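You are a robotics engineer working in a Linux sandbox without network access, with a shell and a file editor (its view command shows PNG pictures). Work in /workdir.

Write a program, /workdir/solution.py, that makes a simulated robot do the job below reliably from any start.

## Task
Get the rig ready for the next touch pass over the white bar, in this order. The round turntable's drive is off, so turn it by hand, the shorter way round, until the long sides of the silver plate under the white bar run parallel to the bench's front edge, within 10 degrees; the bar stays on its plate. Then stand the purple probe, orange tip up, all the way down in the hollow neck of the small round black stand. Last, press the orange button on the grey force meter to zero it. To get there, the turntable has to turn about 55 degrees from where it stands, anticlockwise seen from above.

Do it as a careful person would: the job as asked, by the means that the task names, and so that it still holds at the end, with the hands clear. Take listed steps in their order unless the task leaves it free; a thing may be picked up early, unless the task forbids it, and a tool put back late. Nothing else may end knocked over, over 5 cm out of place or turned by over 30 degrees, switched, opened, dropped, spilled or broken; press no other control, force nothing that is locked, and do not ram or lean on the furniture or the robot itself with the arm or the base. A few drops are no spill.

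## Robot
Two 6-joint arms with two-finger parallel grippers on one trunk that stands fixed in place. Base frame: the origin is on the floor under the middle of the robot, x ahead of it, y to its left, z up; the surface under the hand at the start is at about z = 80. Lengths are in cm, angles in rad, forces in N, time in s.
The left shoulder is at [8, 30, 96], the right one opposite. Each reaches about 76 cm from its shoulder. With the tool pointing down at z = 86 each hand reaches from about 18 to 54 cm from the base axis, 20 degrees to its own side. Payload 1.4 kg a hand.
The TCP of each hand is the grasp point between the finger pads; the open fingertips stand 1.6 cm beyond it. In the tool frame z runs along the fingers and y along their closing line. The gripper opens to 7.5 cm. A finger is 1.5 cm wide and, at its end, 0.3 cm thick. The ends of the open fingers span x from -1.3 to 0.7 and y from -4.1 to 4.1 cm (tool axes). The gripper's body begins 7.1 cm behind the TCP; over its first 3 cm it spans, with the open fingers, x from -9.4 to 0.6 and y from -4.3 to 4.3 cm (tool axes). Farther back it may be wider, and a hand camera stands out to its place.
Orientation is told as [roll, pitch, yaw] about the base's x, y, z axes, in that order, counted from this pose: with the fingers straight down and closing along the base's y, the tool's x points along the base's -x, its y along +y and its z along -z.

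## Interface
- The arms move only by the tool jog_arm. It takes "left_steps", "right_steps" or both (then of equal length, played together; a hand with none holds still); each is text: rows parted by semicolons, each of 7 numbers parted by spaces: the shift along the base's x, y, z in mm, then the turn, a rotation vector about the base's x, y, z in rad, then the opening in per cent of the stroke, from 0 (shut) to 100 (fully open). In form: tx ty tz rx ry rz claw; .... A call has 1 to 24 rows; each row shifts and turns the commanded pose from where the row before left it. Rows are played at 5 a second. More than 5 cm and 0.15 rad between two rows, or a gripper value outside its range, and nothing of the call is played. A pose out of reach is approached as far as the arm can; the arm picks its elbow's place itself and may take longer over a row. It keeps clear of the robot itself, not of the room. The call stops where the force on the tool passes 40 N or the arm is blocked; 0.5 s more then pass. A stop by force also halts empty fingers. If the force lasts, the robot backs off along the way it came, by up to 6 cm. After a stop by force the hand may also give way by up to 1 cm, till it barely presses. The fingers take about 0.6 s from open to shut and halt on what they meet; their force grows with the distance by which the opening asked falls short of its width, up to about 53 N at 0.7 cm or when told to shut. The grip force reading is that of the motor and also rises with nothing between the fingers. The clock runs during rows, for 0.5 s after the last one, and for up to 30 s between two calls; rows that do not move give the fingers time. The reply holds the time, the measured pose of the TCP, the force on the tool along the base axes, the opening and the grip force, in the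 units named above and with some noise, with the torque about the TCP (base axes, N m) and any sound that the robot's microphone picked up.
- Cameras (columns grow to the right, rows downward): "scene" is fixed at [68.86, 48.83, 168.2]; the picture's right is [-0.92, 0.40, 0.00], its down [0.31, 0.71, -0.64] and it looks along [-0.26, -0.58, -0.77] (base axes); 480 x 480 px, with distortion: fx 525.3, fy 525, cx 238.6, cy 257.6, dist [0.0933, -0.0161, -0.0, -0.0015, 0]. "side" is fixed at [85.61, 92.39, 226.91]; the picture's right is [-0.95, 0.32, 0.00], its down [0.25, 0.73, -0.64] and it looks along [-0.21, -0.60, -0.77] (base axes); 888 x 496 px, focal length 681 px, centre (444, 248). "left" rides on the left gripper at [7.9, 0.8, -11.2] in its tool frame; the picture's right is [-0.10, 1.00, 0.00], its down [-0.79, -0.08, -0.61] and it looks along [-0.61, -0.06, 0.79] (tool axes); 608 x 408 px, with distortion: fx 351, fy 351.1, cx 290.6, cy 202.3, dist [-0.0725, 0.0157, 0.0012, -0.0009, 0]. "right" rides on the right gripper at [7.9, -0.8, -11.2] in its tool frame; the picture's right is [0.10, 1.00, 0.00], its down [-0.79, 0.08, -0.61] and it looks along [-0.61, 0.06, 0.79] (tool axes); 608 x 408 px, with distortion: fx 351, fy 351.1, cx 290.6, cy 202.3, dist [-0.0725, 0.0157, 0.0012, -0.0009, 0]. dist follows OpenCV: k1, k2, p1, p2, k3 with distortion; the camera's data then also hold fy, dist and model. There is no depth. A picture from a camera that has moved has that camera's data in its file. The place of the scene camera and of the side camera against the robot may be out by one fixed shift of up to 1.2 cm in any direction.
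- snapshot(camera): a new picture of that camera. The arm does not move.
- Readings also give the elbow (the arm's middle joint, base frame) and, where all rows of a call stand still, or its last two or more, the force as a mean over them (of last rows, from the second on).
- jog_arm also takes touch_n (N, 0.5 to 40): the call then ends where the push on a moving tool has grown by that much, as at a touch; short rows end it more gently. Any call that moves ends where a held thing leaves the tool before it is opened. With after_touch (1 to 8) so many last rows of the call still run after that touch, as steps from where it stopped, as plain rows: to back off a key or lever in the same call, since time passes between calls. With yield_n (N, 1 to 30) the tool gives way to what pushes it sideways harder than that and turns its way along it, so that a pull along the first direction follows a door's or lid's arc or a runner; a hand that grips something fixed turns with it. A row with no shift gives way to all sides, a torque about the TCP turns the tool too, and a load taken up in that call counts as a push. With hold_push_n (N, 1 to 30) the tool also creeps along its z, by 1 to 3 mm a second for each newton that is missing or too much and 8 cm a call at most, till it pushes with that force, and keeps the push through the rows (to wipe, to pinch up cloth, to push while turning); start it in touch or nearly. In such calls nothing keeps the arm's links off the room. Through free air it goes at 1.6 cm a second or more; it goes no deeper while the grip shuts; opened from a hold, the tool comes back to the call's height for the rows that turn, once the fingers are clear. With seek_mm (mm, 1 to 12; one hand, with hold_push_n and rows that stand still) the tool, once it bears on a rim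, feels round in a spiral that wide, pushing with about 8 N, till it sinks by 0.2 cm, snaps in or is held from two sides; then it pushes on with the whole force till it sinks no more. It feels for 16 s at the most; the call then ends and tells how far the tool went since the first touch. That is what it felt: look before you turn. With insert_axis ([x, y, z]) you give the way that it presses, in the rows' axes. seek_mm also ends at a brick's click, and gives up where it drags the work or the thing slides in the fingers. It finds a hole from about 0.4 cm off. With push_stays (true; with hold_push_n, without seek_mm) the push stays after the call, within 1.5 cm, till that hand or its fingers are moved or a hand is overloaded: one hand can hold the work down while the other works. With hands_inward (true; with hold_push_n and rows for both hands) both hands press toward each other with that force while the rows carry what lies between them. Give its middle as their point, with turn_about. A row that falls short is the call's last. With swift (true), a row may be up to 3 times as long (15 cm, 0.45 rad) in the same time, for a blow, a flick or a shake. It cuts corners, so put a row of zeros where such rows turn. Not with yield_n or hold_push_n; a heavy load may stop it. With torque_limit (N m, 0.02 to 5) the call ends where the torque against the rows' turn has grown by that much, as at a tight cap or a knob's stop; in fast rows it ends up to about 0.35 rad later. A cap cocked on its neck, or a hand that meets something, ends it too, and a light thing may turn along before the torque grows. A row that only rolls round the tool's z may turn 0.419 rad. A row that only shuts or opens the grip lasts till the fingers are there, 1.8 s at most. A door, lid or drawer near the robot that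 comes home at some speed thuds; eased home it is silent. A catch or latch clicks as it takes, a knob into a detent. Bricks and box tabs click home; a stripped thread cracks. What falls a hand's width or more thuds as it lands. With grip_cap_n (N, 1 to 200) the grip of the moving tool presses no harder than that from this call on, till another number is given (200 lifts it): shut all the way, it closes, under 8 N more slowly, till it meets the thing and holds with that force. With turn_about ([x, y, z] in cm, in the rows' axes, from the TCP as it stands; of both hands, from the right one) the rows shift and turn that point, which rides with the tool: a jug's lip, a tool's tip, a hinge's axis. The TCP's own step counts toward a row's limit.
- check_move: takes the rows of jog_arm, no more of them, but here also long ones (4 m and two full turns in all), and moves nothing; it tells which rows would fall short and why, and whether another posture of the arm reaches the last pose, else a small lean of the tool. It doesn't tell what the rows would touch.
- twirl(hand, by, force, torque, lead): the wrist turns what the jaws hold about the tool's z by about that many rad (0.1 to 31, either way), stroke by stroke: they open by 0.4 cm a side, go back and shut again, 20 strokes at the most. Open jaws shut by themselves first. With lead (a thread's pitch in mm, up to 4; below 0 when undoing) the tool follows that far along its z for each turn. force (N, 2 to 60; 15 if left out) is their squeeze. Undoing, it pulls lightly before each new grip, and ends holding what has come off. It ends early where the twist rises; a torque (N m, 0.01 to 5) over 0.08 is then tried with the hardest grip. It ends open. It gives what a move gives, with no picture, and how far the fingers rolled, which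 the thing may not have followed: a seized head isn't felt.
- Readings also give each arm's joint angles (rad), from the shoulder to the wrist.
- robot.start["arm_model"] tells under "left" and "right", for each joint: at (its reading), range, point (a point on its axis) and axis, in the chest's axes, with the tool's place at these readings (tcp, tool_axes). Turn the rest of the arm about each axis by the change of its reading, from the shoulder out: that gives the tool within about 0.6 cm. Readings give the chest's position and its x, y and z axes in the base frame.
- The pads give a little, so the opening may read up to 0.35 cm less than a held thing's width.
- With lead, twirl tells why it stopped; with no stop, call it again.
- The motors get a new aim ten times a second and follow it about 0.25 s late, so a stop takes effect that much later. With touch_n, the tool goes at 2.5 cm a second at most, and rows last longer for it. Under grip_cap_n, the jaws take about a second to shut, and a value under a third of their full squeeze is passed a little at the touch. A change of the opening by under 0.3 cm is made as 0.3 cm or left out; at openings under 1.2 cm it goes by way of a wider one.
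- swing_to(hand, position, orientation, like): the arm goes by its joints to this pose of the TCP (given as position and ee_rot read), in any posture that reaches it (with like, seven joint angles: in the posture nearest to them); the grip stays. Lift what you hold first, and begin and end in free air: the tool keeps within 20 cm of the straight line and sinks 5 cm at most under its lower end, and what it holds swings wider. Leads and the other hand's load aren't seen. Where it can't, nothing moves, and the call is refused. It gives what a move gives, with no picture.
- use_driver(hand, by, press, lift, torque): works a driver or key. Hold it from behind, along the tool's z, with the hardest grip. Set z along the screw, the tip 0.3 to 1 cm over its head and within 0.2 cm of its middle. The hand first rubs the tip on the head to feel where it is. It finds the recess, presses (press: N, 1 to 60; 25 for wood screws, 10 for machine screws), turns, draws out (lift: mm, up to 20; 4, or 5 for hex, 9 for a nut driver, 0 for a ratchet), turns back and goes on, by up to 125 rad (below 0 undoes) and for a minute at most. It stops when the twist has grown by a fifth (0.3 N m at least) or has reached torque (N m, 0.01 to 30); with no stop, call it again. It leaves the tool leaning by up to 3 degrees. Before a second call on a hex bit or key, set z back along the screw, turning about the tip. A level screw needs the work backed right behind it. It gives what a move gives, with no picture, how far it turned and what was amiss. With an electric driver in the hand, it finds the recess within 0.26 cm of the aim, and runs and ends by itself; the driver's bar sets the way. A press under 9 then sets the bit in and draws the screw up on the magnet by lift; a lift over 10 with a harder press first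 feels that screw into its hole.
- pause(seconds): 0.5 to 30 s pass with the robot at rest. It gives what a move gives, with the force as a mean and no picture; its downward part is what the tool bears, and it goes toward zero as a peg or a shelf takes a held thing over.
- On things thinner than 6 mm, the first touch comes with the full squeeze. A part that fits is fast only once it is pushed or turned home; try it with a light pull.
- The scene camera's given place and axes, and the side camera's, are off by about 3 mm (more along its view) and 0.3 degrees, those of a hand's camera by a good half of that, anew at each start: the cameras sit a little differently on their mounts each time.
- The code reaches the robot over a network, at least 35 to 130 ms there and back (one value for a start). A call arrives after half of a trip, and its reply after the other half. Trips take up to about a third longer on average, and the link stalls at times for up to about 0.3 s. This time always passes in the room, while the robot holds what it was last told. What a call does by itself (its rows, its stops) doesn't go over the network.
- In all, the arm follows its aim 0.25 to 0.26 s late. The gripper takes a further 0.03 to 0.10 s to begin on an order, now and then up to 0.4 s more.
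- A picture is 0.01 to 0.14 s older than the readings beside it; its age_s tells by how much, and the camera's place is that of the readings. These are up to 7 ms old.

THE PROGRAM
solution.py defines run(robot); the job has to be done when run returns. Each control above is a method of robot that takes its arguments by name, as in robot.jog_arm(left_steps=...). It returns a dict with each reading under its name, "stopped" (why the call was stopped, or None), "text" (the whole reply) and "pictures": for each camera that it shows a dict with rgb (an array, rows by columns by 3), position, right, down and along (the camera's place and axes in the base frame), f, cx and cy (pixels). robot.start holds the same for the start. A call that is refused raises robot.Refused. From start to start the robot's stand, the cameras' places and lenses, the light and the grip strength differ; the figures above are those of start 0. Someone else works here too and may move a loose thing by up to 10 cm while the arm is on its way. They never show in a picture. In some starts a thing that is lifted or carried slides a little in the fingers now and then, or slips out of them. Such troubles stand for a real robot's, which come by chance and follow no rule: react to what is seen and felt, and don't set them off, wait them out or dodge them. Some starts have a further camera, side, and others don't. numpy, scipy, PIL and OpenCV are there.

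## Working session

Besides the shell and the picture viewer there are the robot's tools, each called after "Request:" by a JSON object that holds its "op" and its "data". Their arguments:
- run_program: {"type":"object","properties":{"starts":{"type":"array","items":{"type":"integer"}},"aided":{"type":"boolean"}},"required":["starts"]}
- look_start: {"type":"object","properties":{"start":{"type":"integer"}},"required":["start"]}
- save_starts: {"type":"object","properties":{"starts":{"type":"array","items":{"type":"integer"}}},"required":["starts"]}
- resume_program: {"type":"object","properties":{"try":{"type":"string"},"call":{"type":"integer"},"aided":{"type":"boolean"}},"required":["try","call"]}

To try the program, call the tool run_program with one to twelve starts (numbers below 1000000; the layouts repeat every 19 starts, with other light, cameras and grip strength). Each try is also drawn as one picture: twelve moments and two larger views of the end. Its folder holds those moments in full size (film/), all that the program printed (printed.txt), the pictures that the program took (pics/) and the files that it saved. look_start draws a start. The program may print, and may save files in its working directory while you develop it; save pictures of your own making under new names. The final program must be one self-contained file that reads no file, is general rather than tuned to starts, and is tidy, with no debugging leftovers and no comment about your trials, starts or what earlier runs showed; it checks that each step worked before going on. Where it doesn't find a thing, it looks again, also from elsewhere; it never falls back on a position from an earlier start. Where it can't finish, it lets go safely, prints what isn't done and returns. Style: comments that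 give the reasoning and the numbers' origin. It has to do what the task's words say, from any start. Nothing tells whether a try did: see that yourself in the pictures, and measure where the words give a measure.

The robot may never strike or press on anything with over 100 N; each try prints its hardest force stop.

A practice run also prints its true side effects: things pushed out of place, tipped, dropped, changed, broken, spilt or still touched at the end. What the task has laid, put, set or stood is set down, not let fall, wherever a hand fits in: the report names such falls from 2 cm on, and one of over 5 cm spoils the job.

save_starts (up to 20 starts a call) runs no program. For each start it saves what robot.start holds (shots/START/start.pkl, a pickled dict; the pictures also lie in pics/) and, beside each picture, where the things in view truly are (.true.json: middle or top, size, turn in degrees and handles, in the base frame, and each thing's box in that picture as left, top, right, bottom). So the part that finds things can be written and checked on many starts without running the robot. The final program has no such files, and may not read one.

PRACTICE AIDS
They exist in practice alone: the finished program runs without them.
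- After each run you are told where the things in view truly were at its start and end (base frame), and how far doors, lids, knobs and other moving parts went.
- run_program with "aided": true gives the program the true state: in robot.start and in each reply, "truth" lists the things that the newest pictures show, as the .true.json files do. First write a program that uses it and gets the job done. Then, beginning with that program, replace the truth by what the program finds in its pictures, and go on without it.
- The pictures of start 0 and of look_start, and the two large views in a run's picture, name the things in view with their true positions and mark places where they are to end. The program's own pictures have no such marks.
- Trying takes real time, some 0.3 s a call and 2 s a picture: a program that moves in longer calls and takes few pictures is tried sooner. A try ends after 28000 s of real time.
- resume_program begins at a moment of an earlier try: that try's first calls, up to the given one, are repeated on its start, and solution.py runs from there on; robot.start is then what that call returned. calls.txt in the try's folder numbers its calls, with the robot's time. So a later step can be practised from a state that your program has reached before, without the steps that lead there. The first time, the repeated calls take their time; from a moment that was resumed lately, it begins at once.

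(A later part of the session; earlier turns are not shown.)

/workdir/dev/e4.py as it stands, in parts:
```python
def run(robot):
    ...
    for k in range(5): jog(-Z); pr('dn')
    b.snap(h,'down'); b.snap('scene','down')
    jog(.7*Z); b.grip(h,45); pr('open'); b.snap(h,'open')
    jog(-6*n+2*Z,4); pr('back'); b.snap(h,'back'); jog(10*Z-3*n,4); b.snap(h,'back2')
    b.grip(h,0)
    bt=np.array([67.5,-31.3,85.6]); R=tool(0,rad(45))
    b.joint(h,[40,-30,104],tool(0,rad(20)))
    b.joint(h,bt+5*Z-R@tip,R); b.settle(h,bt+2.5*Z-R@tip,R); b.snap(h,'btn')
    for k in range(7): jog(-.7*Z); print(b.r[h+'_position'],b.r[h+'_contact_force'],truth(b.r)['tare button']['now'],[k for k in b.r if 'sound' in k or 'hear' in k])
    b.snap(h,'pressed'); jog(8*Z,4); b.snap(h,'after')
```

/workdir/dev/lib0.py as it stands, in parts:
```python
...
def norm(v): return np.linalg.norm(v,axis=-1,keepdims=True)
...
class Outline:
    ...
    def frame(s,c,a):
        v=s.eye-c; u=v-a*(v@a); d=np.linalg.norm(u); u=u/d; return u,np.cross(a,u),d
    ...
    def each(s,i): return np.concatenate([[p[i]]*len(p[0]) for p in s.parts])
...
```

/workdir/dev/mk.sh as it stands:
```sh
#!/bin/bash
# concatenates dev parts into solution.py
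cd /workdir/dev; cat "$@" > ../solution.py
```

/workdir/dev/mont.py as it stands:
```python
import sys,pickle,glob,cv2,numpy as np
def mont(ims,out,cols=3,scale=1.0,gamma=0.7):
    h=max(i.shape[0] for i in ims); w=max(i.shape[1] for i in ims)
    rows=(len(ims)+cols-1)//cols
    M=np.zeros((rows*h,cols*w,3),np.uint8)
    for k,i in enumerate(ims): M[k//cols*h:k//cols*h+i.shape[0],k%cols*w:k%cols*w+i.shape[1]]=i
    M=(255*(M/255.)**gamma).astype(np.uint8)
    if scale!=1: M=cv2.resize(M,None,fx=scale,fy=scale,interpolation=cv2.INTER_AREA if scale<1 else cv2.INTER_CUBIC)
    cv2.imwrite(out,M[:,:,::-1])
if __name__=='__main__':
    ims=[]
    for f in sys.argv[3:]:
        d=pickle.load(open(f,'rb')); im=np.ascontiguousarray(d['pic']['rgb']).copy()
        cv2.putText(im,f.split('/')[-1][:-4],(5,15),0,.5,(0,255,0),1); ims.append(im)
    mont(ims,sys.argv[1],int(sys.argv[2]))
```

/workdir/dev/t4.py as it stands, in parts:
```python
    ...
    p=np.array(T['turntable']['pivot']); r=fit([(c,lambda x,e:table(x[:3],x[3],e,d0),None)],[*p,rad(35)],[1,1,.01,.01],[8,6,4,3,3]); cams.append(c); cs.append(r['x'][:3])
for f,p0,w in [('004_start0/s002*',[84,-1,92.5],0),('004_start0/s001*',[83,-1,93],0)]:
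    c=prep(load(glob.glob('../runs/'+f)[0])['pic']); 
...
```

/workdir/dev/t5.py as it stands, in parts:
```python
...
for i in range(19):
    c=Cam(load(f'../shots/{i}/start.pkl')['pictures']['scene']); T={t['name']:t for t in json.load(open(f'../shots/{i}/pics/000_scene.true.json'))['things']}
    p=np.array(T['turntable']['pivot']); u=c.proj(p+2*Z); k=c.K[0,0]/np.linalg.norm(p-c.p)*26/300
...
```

View /workdir/v/a.png

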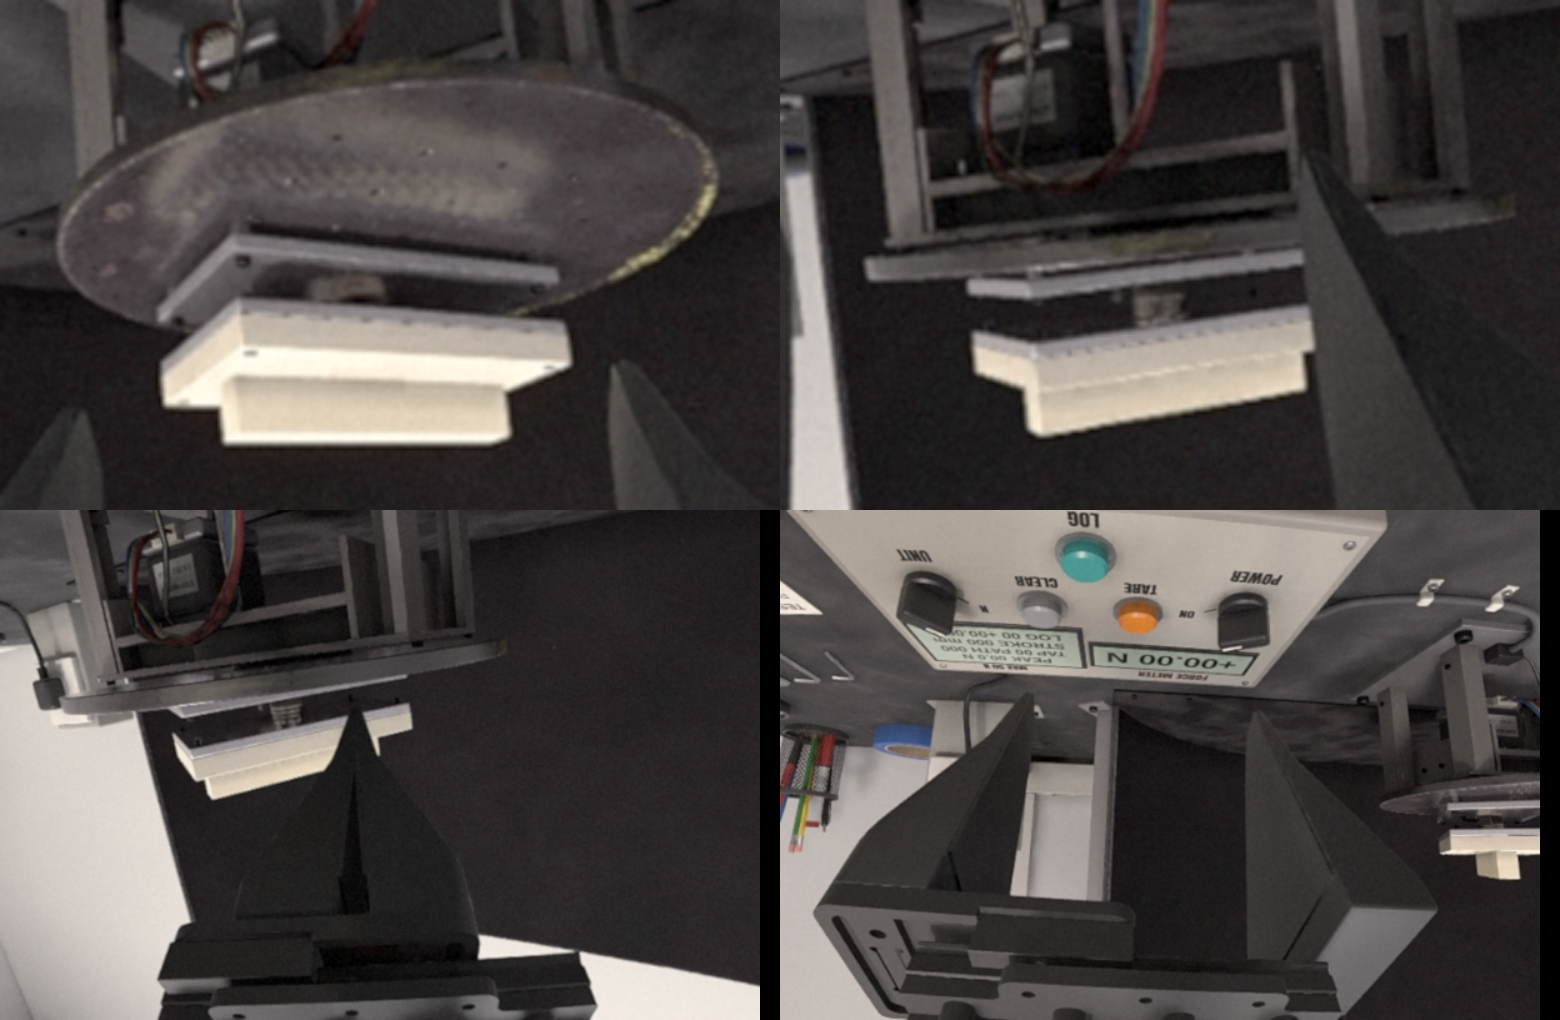

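```bash
mkdir -p /workdir/src && cd /workdir/src && cat > p1_base.py <<'E'
"""Ready the touch rig: turn the turntable, stand the probe, zero the meter.

Things are found by fitting their outlines to a picture. The fixed cameras give
the rough places; the hand that does the work then looks for itself, because its
readings are some degrees off but its camera and its fingers err together.
Lengths are in cm and angles in rad, in the robot's base frame.
"""
import itertools
from collections import namedtuple

import cv2
import numpy as np
from scipy.ndimage import map_coordinates, maximum_filter
from scipy.spatial.transform import Rotation

X, Y, Z = np.eye(3)
rad = np.radians
Pose = namedtuple("Pose", "at axes")


class Failed(Exception):
    """A step that cannot be finished; the text says why."""


# ---------------------------------------------------------------- geometry

def length(v):
    return np.linalg.norm(v, axis=-1)


def unit(v):
    return v / (length(v)[..., None] + 1e-12)


def flat(v):
    return v * (X + Y)


def turn(vector):
    return Rotation.from_rotvec(vector).as_matrix()


def turn_between(a, b):
    """The rotation vector that takes axes a to axes b."""
    return Rotation.from_matrix(b @ a.T).as_rotvec()


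def heading(v):
    return np.arctan2(v[..., 1], v[..., 0])


def toward(angle):
    return np.stack([np.cos(angle), np.sin(angle), np.zeros_like(angle)], -1)


def wrap(angle, period=2 * np.pi):
    return (angle + period / 2) % period - period / 2


def axes_along(z, x):
    """Axes with the given z, and their x as near to the given one as may be."""
    y = unit(np.cross(z, x))
    return np.column_stack([np.cross(y, unit(z)), y, unit(z)])


def grid(*ticks):
    return np.stack(np.meshgrid(*ticks, indexing="ij"), -1).astype(float)


def span(half, step):
    return np.arange(-int(half / step), int(half / step) + 1) * step


E
cat > p2_shapes.py <<'E'
# ---------------------------------------------------------------- the things
# Sizes of the rig's parts, from outlines fitted to close pictures.

BENCH = 80.0  # height of the bench top, as the task gives it
DISC_TOP, DISC_RADIUS = BENCH + 11.0, 10.4
PLATE_HALF = (6.4, 3.7)  # half length and half width of the plate and the bar's slab
PLATE_SHIFT = 2.2  # the plate lies this far to one side of the disc's middle
PLATE_LOW, SLAB_TOP, RIDGE_TOP = 2.55, 3.9, 5.6  # over the disc
RIDGE_HALF = (5.0, 0.6)
PROBE_LENGTH, PROBE_RADIUS = 14.0, 0.8
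PURPLE_END, TIP_START = 9.25, 11.9  # from the probe's butt
STAND_RADIUS, BRIM_TOP, NECK_FOOT = 3.4, 0.95, 1.4
NECK_RADIUS, MOUTH_RADIUS, STAND_TOP, WELL_FLOOR = 1.32, 0.93, 5.5, 0.8
BUTTON_TOP, BUTTON_RADIUS, BUTTON_HEIGHT = BENCH + 5.6, 0.8, 0.5

GREY, PURPLE, ORANGE = range(3)  # layers of a picture


class Outline:
    """The edges of a thing as seen from `eye`, all in the thing's own frame.

    Each edge point has a normal, square to the line of sight, a picture layer
    and a sign: 1 where the layer rises outward, -1 where it falls, 0 for either.
    `eye` may be an array of places, which gives one outline for each.
    """

    def __init__(self, eye):
        self.eye = eye[..., None, :]
        self.parts = []

    def add(self, points, tangent, outward, layer, sign):
        normal = unit(np.cross(tangent, points - self.eye))
        normal *= np.sign(np.sum(normal * outward, -1, keepdims=True))
        count = normal.shape[-2]
        self.parts.append((points + 0 * normal, normal, [layer] * count, [sign] * count))

    def arc(self, z, radius, first, last, count, layer, sign):
        """Part of a circle round the z axis; 0 degrees faces the eye."""
        out = toward(heading(self.eye) + rad(np.linspace(first, last, count)))
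        self.add(radius * out + z * Z, np.cross(Z, out), out, layer, sign)

    def flanks(self, low, high, radius, count, layer, sign):
        """The two lines where the sight grazes a cylinder round the z axis."""
        graze = np.arccos(np.minimum(radius / length(flat(self.eye)), 1))
        for side in (1, -1):
            out = toward(heading(self.eye) + side * graze)
            self.add(radius * out + np.linspace(low, high, count)[:, None] * Z, Z, out, layer, sign)

    def end(self, z, facing, radius, count, layer, sign):
        """The half of a cylinder's end that stands against the background."""
        hidden = (self.eye[..., 2] - z) * facing < 0
        out = toward(heading(self.eye) + np.where(hidden, 0, np.pi) + rad(np.linspace(-70, 70, count)))
        self.add(radius * out + z * Z, np.cross(Z, out), out, layer, sign)

    def dome(self, z, radius, count, layer, sign):
        sight = unit(self.eye - z * Z)
        across = unit(np.cross(sight, Z))
        angle = rad(np.linspace(-80, 80, count))[:, None]
        out = np.cross(across, sight) * np.cos(angle) + across * np.sin(angle)
        self.add(z * Z + radius * out, np.cross(sight, out), out, layer, sign)

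    def arrays(self):
        points, normals, layers, signs = zip(*self.parts)
        return (np.concatenate(points, -2), np.concatenate(normals, -2),
                np.concatenate(layers), np.concatenate(signs))


def table_shape(eye):
    """Origin in the middle of the disc's top, x along the plate, y to the bare half."""
    shape = Outline(eye)
    middle = -PLATE_SHIFT * Y
    for out, along, count in ((Y, X, 12), (-Y, X, 12), (X, Y, 6), (-X, Y, 6)):
        steps = np.linspace(-0.88, 0.88, count)[:, None] * along
        edge = middle + (out + steps) * (*PLATE_HALF, 0)
        # A side that faces the eye meets the dark disc with its lower edge.
        near = np.sum((shape.eye - edge) * out, -1, keepdims=True) > 0
        shape.add(edge + np.where(near, PLATE_LOW, SLAB_TOP) * Z, along, out, GREY, -1)
        if count > 6:
            crest = middle + (out + steps[::2]) * (*RIDGE_HALF, 0) + RIDGE_TOP * Z
            shape.add(crest, along, out, GREY, 0)
    shape.arc(0, DISC_RADIUS, -120, 120, 30, GREY, 0)
    return shape.arrays()


def stand_shape(eye):
    """Origin in the middle of the foot. Walls are darker than what lies around them."""
    shape = Outline(eye)
    shape.arc(0, STAND_RADIUS, -65, 65, 12, GREY, 1)
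    shape.arc(BRIM_TOP, STAND_RADIUS, -65, 65, 12, GREY, -1)
    shape.arc(BRIM_TOP, STAND_RADIUS, 85, 140, 6, GREY, 0)
    shape.arc(BRIM_TOP, STAND_RADIUS, -140, -85, 6, GREY, 0)
    shape.arc(NECK_FOOT, NECK_RADIUS, -70, 70, 7, GREY, 1)
    shape.flanks(NECK_FOOT + 0.3, STAND_TOP - 0.6, NECK_RADIUS, 6, GREY, 1)
    shape.arc(STAND_TOP, MOUTH_RADIUS, -170, 170, 18, GREY, 1)
    return shape.arrays()


def probe_shape(eye):
    """Origin in the butt, z toward the orange tip."""
    shape = Outline(eye)
    # The colours fade just inside the true edge, where the surface turns away.
    body, tip = PROBE_RADIUS - 0.07, PROBE_RADIUS - 0.02
    shape.flanks(0.4, PURPLE_END - 0.4, body, 14, PURPLE, -1)
    shape.end(0, -1, body, 7, PURPLE, -1)
    shape.end(PURPLE_END, 1, body, 7, PURPLE, -1)
    shape.end(TIP_START, -1, tip, 7, ORANGE, -1)
    shape.flanks(TIP_START + 0.2, PROBE_LENGTH - tip, tip, 4, ORANGE, -1)
    shape.dome(PROBE_LENGTH - tip, tip, 9, ORANGE, -1)
    return shape.arrays()


def button_shape(eye):
    """Origin in the middle of the button's top."""
    shape = Outline(eye)
    shape.end(0, 1, BUTTON_RADIUS, 12, ORANGE, -1)
    shape.end(-BUTTON_HEIGHT, -1, BUTTON_RADIUS, 12, ORANGE, -1)
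    shape.flanks(-0.8 * BUTTON_HEIGHT, -0.2 * BUTTON_HEIGHT, BUTTON_RADIUS, 3, ORANGE, -1)
    return shape.arrays()


E
cat > p3_view.py <<'E'
# ---------------------------------------------------------------- pictures

Match = namedtuple("Match", "pose hits seen total")  # edge points found, in view, in all


class View:
    """One picture and its camera. `blockers` are point sets whose hulls hide things."""

    def __init__(self, picture, blockers=(), on_hand=False):
        self.on_hand = on_hand
        self.eye = np.array(picture["position"], float)
        u, _, vt = np.linalg.svd(np.column_stack([picture[k] for k in ("right", "down", "along")]))
        self.axes = u @ vt  # the given axes are rounded, so square them up
        self.focal = np.array([picture["f"], picture.get("fy", picture["f"])], float)
        self.centre = np.array([picture["cx"], picture["cy"]], float)
        self.dist = np.array(picture.get("dist", np.zeros(5)), float)
        self.rgb = cv2.GaussianBlur(np.asarray(picture["rgb"], np.float32), (0, 0), 0.7)
        r, g, b = np.moveaxis(self.rgb, -1, 0)
        # The logarithm gives black-on-grey edges as much weight as bright ones.
        self.layers = np.stack([60 * np.log((r + g + b) / 3 + 8), (r + b) / 2 - g, r - b])
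        self.clear = np.zeros(r.shape, np.uint8)
        self.clear[3:-3, 3:-3] = 1
        for points in blockers:
            hull = cv2.convexHull(np.round(self.project(points)).astype(np.int32))
            cv2.fillConvexPoly(self.clear, hull, 0)

    def project(self, points):
        local = (points - self.eye) @ self.axes
        depth = np.maximum(local[..., 2], 1e-3)
        # Far outside the picture the lens model means nothing, so hold it there.
        x, y = (np.clip(local[..., i] / depth, -1.6, 1.6) for i in (0, 1))
        k1, k2, p1, p2, k3 = self.dist
        r2 = x * x + y * y
        gain = 1 + r2 * (k1 + r2 * (k2 + r2 * k3))
        bent = np.stack([x * gain + 2 * p1 * x * y + p2 * (r2 + 2 * x * x),
                         y * gain + 2 * p2 * x * y + p1 * (r2 + 2 * y * y)], -1)
        return bent * self.focal + self.centre

    def ray(self, pixels):
        matrix = np.vstack([np.column_stack([np.diag(self.focal), self.centre]), Z])
        plain = cv2.undistortPoints(np.reshape(pixels, (-1, 1, 2)).astype(float), matrix, self.dist)
        rays = np.column_stack([plain[:, 0], np.ones(len(plain))]) @ self.axes.T
        return unit(rays).reshape(np.shape(pixels)[:-1] + (3,))

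    def at_height(self, pixels, z):
        rays = self.ray(pixels)
        return self.eye + rays * ((z - self.eye[2]) / np.minimum(rays[..., 2:], -1e-3))

    def shows(self, points):
        u, v = np.moveaxis(np.round(self.project(points)).astype(int), -1, 0)
        rows, columns = self.clear.shape
        return self.clear[np.clip(v, 0, rows - 1), np.clip(u, 0, columns - 1)] > 0

    def sample(self, points, layers):
        u, v = np.moveaxis(self.project(points), -1, 0)
        return map_coordinates(self.layers, [layers + 0 * u, v, u], order=1, mode="nearest")

    def edges(self, shape, at, axes):
        """A shape's outline in the base frame; the normals are one pixel long."""
        points, normals, layers, signs = shape((self.eye - at) @ axes)
        points = at[..., None, :] + points @ axes.T
        pixel = np.abs((points - self.eye) @ self.axes[:, 2:]) / self.focal[0]
        return points, normals @ axes.T * pixel, layers, signs

    def sweep(self, shape, places, axes, reach, enough):
        """How well a shape fits at each place: 1 where each edge steps by `enough`."""
        points, normals, layers, signs = self.edges(shape, places, axes)
        step = self.sample(points + reach * normals, layers) - self.sample(points - reach * normals, layers)
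        # An edge of either sign also answers to grain, so it starts from below zero.
        vote = np.where(signs == 0, np.abs(step) / enough - 0.3, step * signs / enough)
        return np.mean(np.clip(vote, -1, 1) * self.shows(points), -1)

    def fit(self, shape, guess, slack, widths):
        """Pull a shape's outline onto the picture's edges.

        `slack` says how far the guess may be out, along and about the base's
        axes. Each round looks for edges within one of `widths` pixels.
        """
        pose, stiffness = guess, np.asarray(slack, float) ** -2
        for width in widths:
            points, normals, layers, signs = self.edges(shape, *pose)
            offset, strength = self.nearest_edges(points, normals, layers, signs, width)
            seen = self.shows(points)
            trust = np.clip((strength - 3) / 6, 0, 1) * seen  # grain makes steps of about 3
            slope = normals / np.sum(normals ** 2, -1, keepdims=True)
            slope = np.column_stack([slope, np.cross(points - pose.at, slope)])
            pull = stiffness * np.r_[guess.at - pose.at, turn_between(pose.axes, guess.axes)]
            move = np.zeros(6)
            for scale in np.maximum(width / np.arange(1, 6), 0.6):
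                weight = trust / (1 + ((offset - slope @ move) / scale) ** 2) ** 2 / max(0.7, width / 4) ** 2
                move = np.linalg.solve(slope.T @ (weight[:, None] * slope) + np.diag(stiffness),
                                       slope.T @ (weight * offset) + pull)
            pose = Pose(pose.at + move[:3], turn(move[3:]) @ pose.axes)
        hits = (trust > 0.3) & (np.abs(offset - slope @ move) < 1)
        return Match(pose, hits.sum(), seen.sum(), len(seen))

    def nearest_edges(self, points, normals, layers, signs, width):
        """Offset in pixels and height of the best step along each normal."""
        ticks = span(width + 1, 0.5)
        along = np.cross(unit(points - self.eye), normals)
        line = points[:, None] + ticks[:, None] * normals[:, None]
        profile = np.mean([self.sample(line + k * along[:, None], layers[:, None]) for k in (-1.5, 0, 1.5)], 0)
        step, ticks = profile[:, 4:] - profile[:, :-4], ticks[2:-2]
        step = np.where(signs[:, None] == 0, np.abs(step), step * signs[:, None])
        best = np.argmax(step * (1 - 0.4 * (ticks / width) ** 2), 1)
        inner = np.clip(best, 1, len(ticks) - 2)
        a, b, c = (step[np.arange(len(step)), inner + k] for k in (-1, 0, 1))
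        between = np.clip(0.5 * (a - c) / np.minimum(a - 2 * b + c, -1e-6), -1, 1)
        return ticks[inner] + 0.5 * between, np.where(best == inner, b, 0)

    def patches(self, hue_from, hue_to, saturation):
        """The pixel sets of one colour, largest first; hues are in degrees."""
        hue, sat, value = np.moveaxis(cv2.cvtColor(self.rgb, cv2.COLOR_RGB2HSV), -1, 0)
        mask = (hue > hue_from) & (hue < hue_to) & (sat > saturation) & (sat * value > 18) & (self.clear > 0)
        count, labels, stats, _ = cv2.connectedComponentsWithStats(mask.astype(np.uint8))
        order = sorted(range(1, count), key=lambda i: -stats[i, cv2.CC_STAT_AREA])
        return [np.argwhere(labels == i)[:, ::-1] for i in order[:25] if stats[i, cv2.CC_STAT_AREA] >= 6]


def peaks(scores, count):
    """Indices of the highest local maxima."""
    tops = np.argwhere(scores == maximum_filter(scores, 5))
    return [tuple(i) for i in tops[np.argsort(-scores[tuple(tops.T)])[:count]]]


E
cd /workdir
cat > dev/L.py <<'E'
# loads the src parts plus dev helpers
import glob as _g, pickle, json, sys, time
for _f in sorted(_g.glob('/workdir/src/p*.py')): exec(compile(open(_f).read(),_f,'exec'),globals())
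from mont import mont
import glob
np.set_printoptions(precision=2,suppress=True,linewidth=170)
deg=np.degrees
def load(f): return pickle.load(open(sorted(glob.glob(f if f[0]=='/' else '/workdir/'+f))[0],'rb'))
def start(i):
    s=load(f'shots/{i}/start.pkl'); T={}
    for n in s['pictures']: T.update({t['name']:t for t in json.load(open(f'/workdir/shots/{i}/pics/000_{n}.true.json'))['things']})
    return s,T
def draw(v,shape,pose,size=300,pad=8,text='',dots=True):
    P,N,l,s=v.edges(shape,*pose); uv=v.project(P); off,st=v.nearest_edges(P,N,l,s,2); seen=v.shows(P)
    u=uv[seen] if seen.any() else uv
    lo,hi=u.min(0)-pad,u.max(0)+pad; k=(hi-lo).max()/size; o=(lo+hi)/2-k*size/2
    im=cv2.warpAffine(np.clip(v.rgb,0,255).astype(np.uint8),np.array([[k,0,o[0]],[0,k,o[1]]]),(size,size),flags=cv2.WARP_INVERSE_MAP|cv2.INTER_CUBIC)
    if dots:
      for p,a,b,c in zip((uv-o)/k,off,st,seen):
        if np.abs(p).max()<5000: cv2.circle(im,tuple(np.round(p).astype(int)),1,(0,0,255) if not c else (0,255,0) if abs(a)<1 and b>4.8 else (255,0,0),-1)
    cv2.putText(im,text,(3,12),0,.42,(0,255,255),1); return im
def fit_dims(items,shape,names,rounds=8,widths=(3,2)):
    "items: [view,pose,slack]; names: (global name, index or None)"
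    G=globals()
    def get(): return np.array([G[n] if i is None else G[n][i] for n,i in names],float)
    def put(x):
        for (n,i),a in zip(names,x):
            if i is None: G[n]=a
            else: t=list(G[n]); t[i]=a; G[n]=tuple(t)
    for r in range(rounds):
        x=get(); H=np.eye(len(x))*10; g=np.zeros(len(x))
        for it in items:
            v,guess,slack=it[:3]; pose=it[3] if len(it)>3 else guess
            pose=Pose(pose.at,pose.axes); m=v.fit(shape,pose,slack,widths); pose=m.pose; it[3:]=[pose,m]
            P,N,l,s=v.edges(shape,*pose); off,st=v.nearest_edges(P,N,l,s,widths[0]); sl=N/np.sum(N*N,-1,keepdims=True)
            w=np.clip((st-3)/6,0,1)*v.shows(P)/(1+(off/1.2)**2)**2
            D=[]
            for e in np.eye(len(x))*1e-3: put(x+e); D.append(np.sum((v.edges(shape,*pose)[0]-P)*sl,1)/1e-3)
            put(x); D=np.array(D).T; J=np.c_[sl,np.cross(P-pose.at,sl)]
            A=J.T@(w[:,None]*J)+np.diag(np.array(slack,float)**-2); B=J.T@(w[:,None]*D)
            H+=D.T@(w[:,None]*D)-B.T@np.linalg.solve(A,B); g+=D.T@(w*off)-B.T@np.linalg.solve(A,J.T@(w*off))
        put(x+np.linalg.solve(H,g))
    print([(n,i,round(a,2)) for (n,i),a in zip(names,get())])
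E
cat > dev/u1.py <<'E'
from L import *
items=[]
for i,n in [(3,'scene'),(15,'scene'),(17,'scene'),(13,'side'),(5,'scene'),(9,'scene'),(14,'scene'),(1,'scene'),(7,'scene'),(11,'scene')]:
    s,T=start(i); v=View(s['pictures'][n]); sl=[1,1,.3,.005,.005,.02]
    items.append([v,v.fit(table_shape,Pose(np.array(T['turntable']['pivot']),turn(Z*rad(35))),sl,[8,6,4,3]).pose,sl])
for f,uv in [('s002*',(300,95)),('s001*',(312,190))]:
    v=View(load('runs/004_start0/'+f)['pic']); p=v.eye+v.ray(np.array(uv,float))*length(np.array([80,0,91])-v.eye); sl=[1.5,1.5,1.5,.07,.07,.07]
    items.append([v,v.fit(table_shape,Pose(p,turn(Z*rad(35))),sl,[12,10,8,6,4,3]).pose,sl])
fit_dims(items,table_shape,[('DISC_RADIUS',None),('PLATE_HALF',0),('PLATE_HALF',1),('PLATE_SHIFT',None),('PLATE_LOW',None),('SLAB_TOP',None),('RIDGE_TOP',None),('RIDGE_HALF',1)],10)
mont([draw(it[0],table_shape,it[3],380,text=str(it[4][1:])) for it in items],'/workdir/v/a.png',4,gamma=.8)
for it in items: print(it[3].at,deg(turn_between(np.eye(3),it[3].axes)))
E
cd dev && python u1.py
```

```text
[('DISC_RADIUS', None, np.float64(10.43)), ('PLATE_HALF', 0, np.float64(5.98)), ('PLATE_HALF', 1, np.float64(3.35)), ('PLATE_SHIFT', None, np.float64(2.2)), ('PLATE_LOW', None, np.float64(2.59)), ('SLAB_TOP', None, np.float64(4.32)), ('RIDGE_TOP', None, np.float64(6.08)), ('RIDGE_HALF', 1, np.float64(0.73))]
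[75.45  4.83 91.19] [-0.12 -0.34 35.37]
[74.59  4.09 90.89] [-0.54 -0.09 35.05]
[75.65  5.   91.14] [-0.44  0.3  34.9 ]
[75.02  4.17 91.05] [-0.38 -0.47 35.82]
[75.25 10.71 92.03] [-0.4  -0.06 34.51]
[75.   10.31 91.3 ] [-0.2   0.57 35.33]
[74.59  3.54 89.82] [-0.46 -0.35 35.17]
[75.49 10.89 90.27] [-0.23 -0.12 34.69]
[74.74  5.18 91.38] [-0.09  0.14 34.87]
[74.55  4.16 90.44] [-0.32 -0.03 35.  ]
[83.26 -0.89 92.05] [ 0.66 -8.58 30.6 ]
[79.94 -0.06 93.93] [-2.33 -2.79 41.52]
```

View /workdir/v/a.png

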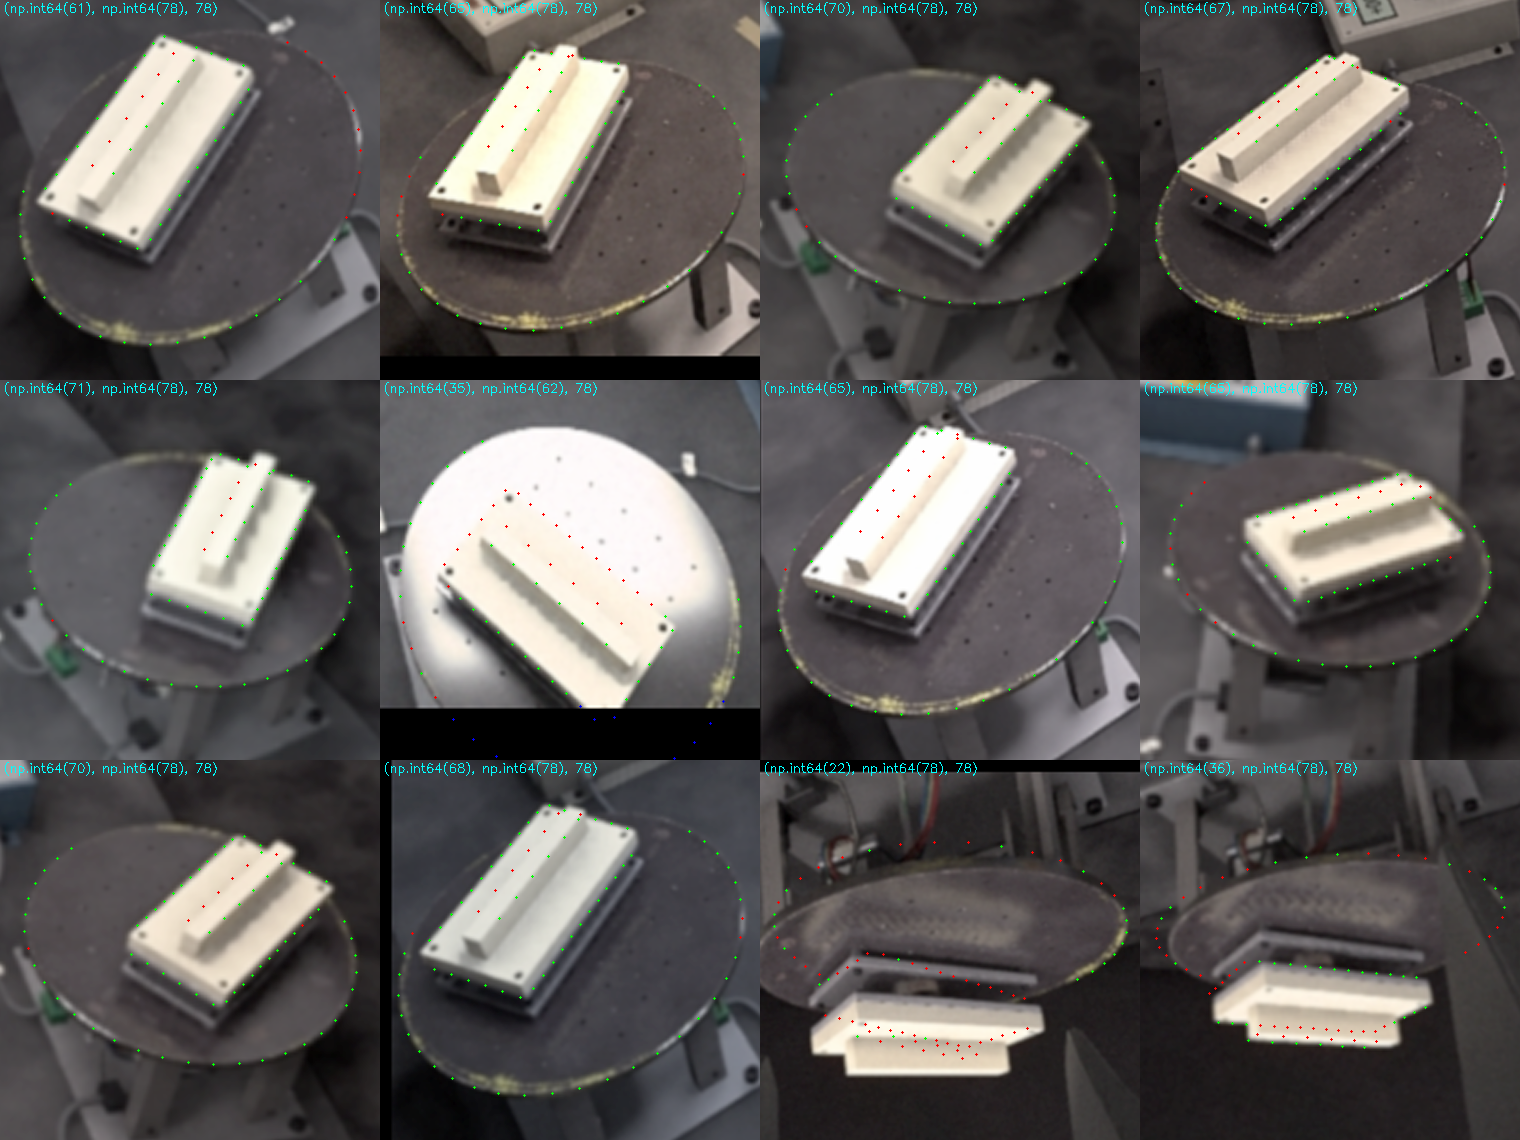

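```bash
cd /workdir/src && python - <<'E'
import re
s=open('p2_shapes.py').read()
s=s.replace('''    def add(self, points, tangent, outward, layer, sign):
        normal = unit(np.cross(tangent, points - self.eye))
        normal *= np.sign(np.sum(normal * outward, -1, keepdims=True))
''','''    def add(self, points, tangent, outward, layer, sign, shown=True):
        normal = unit(np.cross(tangent, points - self.eye))
        normal *= np.sign(np.sum(normal * outward, -1, keepdims=True)) * shown
''')
s=s.replace('''    and a sign: 1 where the layer rises outward, -1 where it falls, 0 for either.
''','''    and a sign: 1 where the layer rises outward, -1 where it falls, 0 for either.
    A point that does not show from there has a normal of zero.
''')
s=s.replace('''    def arrays(self):''','''    def block(self, box, neighbour, layer, sign):
        """A box's silhouette, without the parts that overlap a neighbouring box."""
        middle, half = box
        for axis, a, b in itertools.product(range(3), (1, -1), (1, -1)):
            along, first, second = np.roll(np.eye(3), -axis, 0)
            count = int(np.ceil(1.6 * half[axis]))
            steps = (np.arange(count)[:, None] * 2 + 1 - count) / count * along
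            points = middle + (a * first + b * second + steps) * half
            sight = self.eye - points
            shown = ((a * sight @ first > 0) != (b * sight @ second > 0)) & ~pierces(points, sight, neighbour)
            self.add(points, along, a * first + b * second, layer, sign, shown[..., None])

    def arrays(self):''')
a=s.index('def table_shape'); b=s.index('def stand_shape')
s=s[:a]+'''def pierces(points, directions, box):
    """Whether the endless lines through the points pass through a box."""
    middle, half = box
    cuts = [(middle + side * (half + 0.02) - points) / (directions + 1e-9) for side in (1, -1)]
    return np.minimum(*cuts).max(-1) < np.maximum(*cuts).min(-1)


def table_shape(eye):
    """Origin in the middle of the disc's top, x along the plate, y to the bare half."""
    shape = Outline(eye)
    slab, ridge = ((np.array([0, -PLATE_SHIFT, (low + top) / 2]), np.array([*half, (top - low) / 2]))
                   for half, low, top in ((PLATE_HALF, PLATE_LOW, SLAB_TOP), (RIDGE_HALF, SLAB_TOP, RIDGE_TOP)))
    shape.block(slab, ridge, GREY, -1)
    shape.block(ridge, slab, GREY, -1)
    # The ridge's shaded flank still shows where glare turns the disc as white as the bar.
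    near = np.sign(shape.eye[..., 1:2] + PLATE_SHIFT) * Y
    crest = ridge[0] + (np.linspace(-0.85, 0.85, 8)[:, None] * X + near + Z) * ridge[1]
    shape.add(crest, X, near, GREY, 0)
    shape.arc(0, DISC_RADIUS, -120, 120, 30, GREY, 0)
    return shape.arrays()


'''+s[b:]
s=s.replace('PLATE_HALF = (6.4, 3.7)','PLATE_HALF = (6.0, 3.35)').replace('2.55, 3.9, 5.6','2.6, 4.1, 6.0').replace('RIDGE_HALF = (5.0, 0.6)','RIDGE_HALF = (4.7, 0.7)')
open('p2_shapes.py','w').write(s)
s=open('p3_view.py').read()
s=s.replace('''        return np.mean(np.clip(vote, -1, 1) * self.shows(points), -1)''','''        real = length(normals) > 0
        return np.sum(np.clip(vote, -1, 1) * self.shows(points) * real, -1) / real.sum(-1)''')
s=s.replace('''            points, normals, layers, signs = self.edges(shape, *pose)
''','''            edges = self.edges(shape, *pose)
            points, normals, layers, signs = (part[length(edges[1]) > 0] for part in edges)
''')
open('p3_view.py','w').write(s)
s=open('../dev/L.py').read()
s=s.replace("P,N,l,s=v.edges(shape,*pose); uv=","P,N,l,s=real(v.edges(shape,*pose)); uv=")
s=s.replace("P,N,l,s=v.edges(shape,*pose); off","E=v.edges(shape,*pose); ok=length(E[1])>0; P,N,l,s=real(E); off").replace("v.edges(shape,*pose)[0]-P","v.edges(shape,*pose)[0][ok]-P")
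s=s.replace("round(a,2))","round(float(a),2))")
s+="def real(E): return [a[length(E[1])>0] for a in E]\ndef ms(m): return '%d/%d/%d'%m[1:4]\n"
open('../dev/L.py','w').write(s)
E
cd ../dev && cat > u1.py <<'E'
from L import *
items=[]
for i,n in [(3,'scene'),(15,'scene'),(17,'scene'),(13,'side'),(5,'scene'),(9,'scene'),(14,'scene'),(1,'scene')]:
    s,T=start(i); v=View(s['pictures'][n]); sl=[1,1,.3,.005,.005,.02]
    items.append([v,v.fit(table_shape,Pose(np.array(T['turntable']['pivot']),turn(Z*rad(35))),sl,[8,6,4,3]).pose,sl])
for f in ['004_start0/s002*','004_start0/s001*','004_start0/s003*','007_start0/s000*']:
    v=View(load('runs/'+f)['pic']); sl=[1.5,1.5,1.5,.07,.07,.07]; A=turn(Z*rad(35))
    t=time.time()
    G=np.array([80,0,91.])+grid(span(3,1),span(3,.5),span(4,.4)); S=v.sweep(table_shape,G,A,3,25)
    ms_=[v.fit(table_shape,Pose(G[k],A),sl,[10,8,6,4,3]) for k in peaks(S,4)]; print([(S[k].round(2),G[k]) for k in peaks(S,3)],[ms(m) for m in ms_],time.time()-t)
    items.append([v,max(ms_,key=lambda m:m.hits).pose,sl])
fit_dims(items,table_shape,[('DISC_RADIUS',None),('PLATE_HALF',0),('PLATE_HALF',1),('PLATE_SHIFT',None),('PLATE_LOW',None),('SLAB_TOP',None),('RIDGE_TOP',None),('RIDGE_HALF',0),('RIDGE_HALF',1)],10)
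mont([draw(it[0],table_shape,it[3],380,text=ms(it[4])) for it in items[4:]],'/workdir/v/a.png',4,gamma=.8)
for it in items: print(it[3].at,deg(turn_between(np.eye(3),it[3].axes)))
E
python u1.py
```

```text
[(np.float64(0.73), array([81. , -1. , 94.2])), (np.float64(0.46), array([83. , -1.5, 87. ])), (np.float64(0.37), array([81. , -0.5, 91.8]))] ['54/77/77', '23/67/76', '28/77/77', '31/77/77'] 2.640610694885254
[(np.float64(0.74), array([79. ,  1. , 94.6])), (np.float64(0.64), array([83. , -1.5, 93.4])), (np.float64(0.56), array([83. , -0.5, 87. ]))] ['47/76/76', '49/76/76', '24/76/76', '24/77/77'] 1.1552033424377441
[(np.float64(0.61), array([81. , -1.5, 94.2])), (np.float64(0.58), array([79. ,  1. , 93.8])), (np.float64(0.35), array([83. , -2.5, 90.2]))] ['50/80/80', '38/78/78', '35/78/78', '29/79/79'] 0.9252243041992188
[(np.float64(0.38), array([81. , -1.5, 94.2])), (np.float64(0.35), array([83.,  0., 87.])), (np.float64(0.34), array([82., -3., 95.]))] ['30/78/78', '33/74/80', '23/79/79', '30/81/81'] 0.7825531959533691
[('DISC_RADIUS', None, 10.39), ('PLATE_HALF', 0, 5.98), ('PLATE_HALF', 1, 3.37), ('PLATE_SHIFT', None, 2.2), ('PLATE_LOW', None, 2.5), ('SLAB_TOP', None, 4.11), ('RIDGE_TOP', None, 5.96), ('RIDGE_HALF', 0, 5.18), ('RIDGE_HALF', 1, 0.72)]
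[75.42  5.06 91.7 ] [-0.06 -0.13 35.32]
[74.67  4.25 91.2 ] [-1.07  0.12 34.76]
[75.41  4.66 91.66] [-0.37  0.07 34.85]
[75.02  4.63 91.56] [-0.42 -0.2  35.3 ]
[75.05 10.51 92.41] [-0.31 -0.25 34.62]
[74.99 10.34 91.41] [ 0.    1.02 35.06]
[74.64  3.73 90.18] [-0.81 -0.13 34.89]
[75.4  10.21 91.02] [ 0.3   0.08 34.83]
[80.92 -0.68 93.93] [-4.04 -2.   37.18]
[80.95  0.02 93.93] [-3.55 -2.   38.42]
[82.4  -1.62 94.55] [-4.96 -3.23 31.32]
[82.25  0.54 87.28] [ 4.88  1.05 34.99]
```

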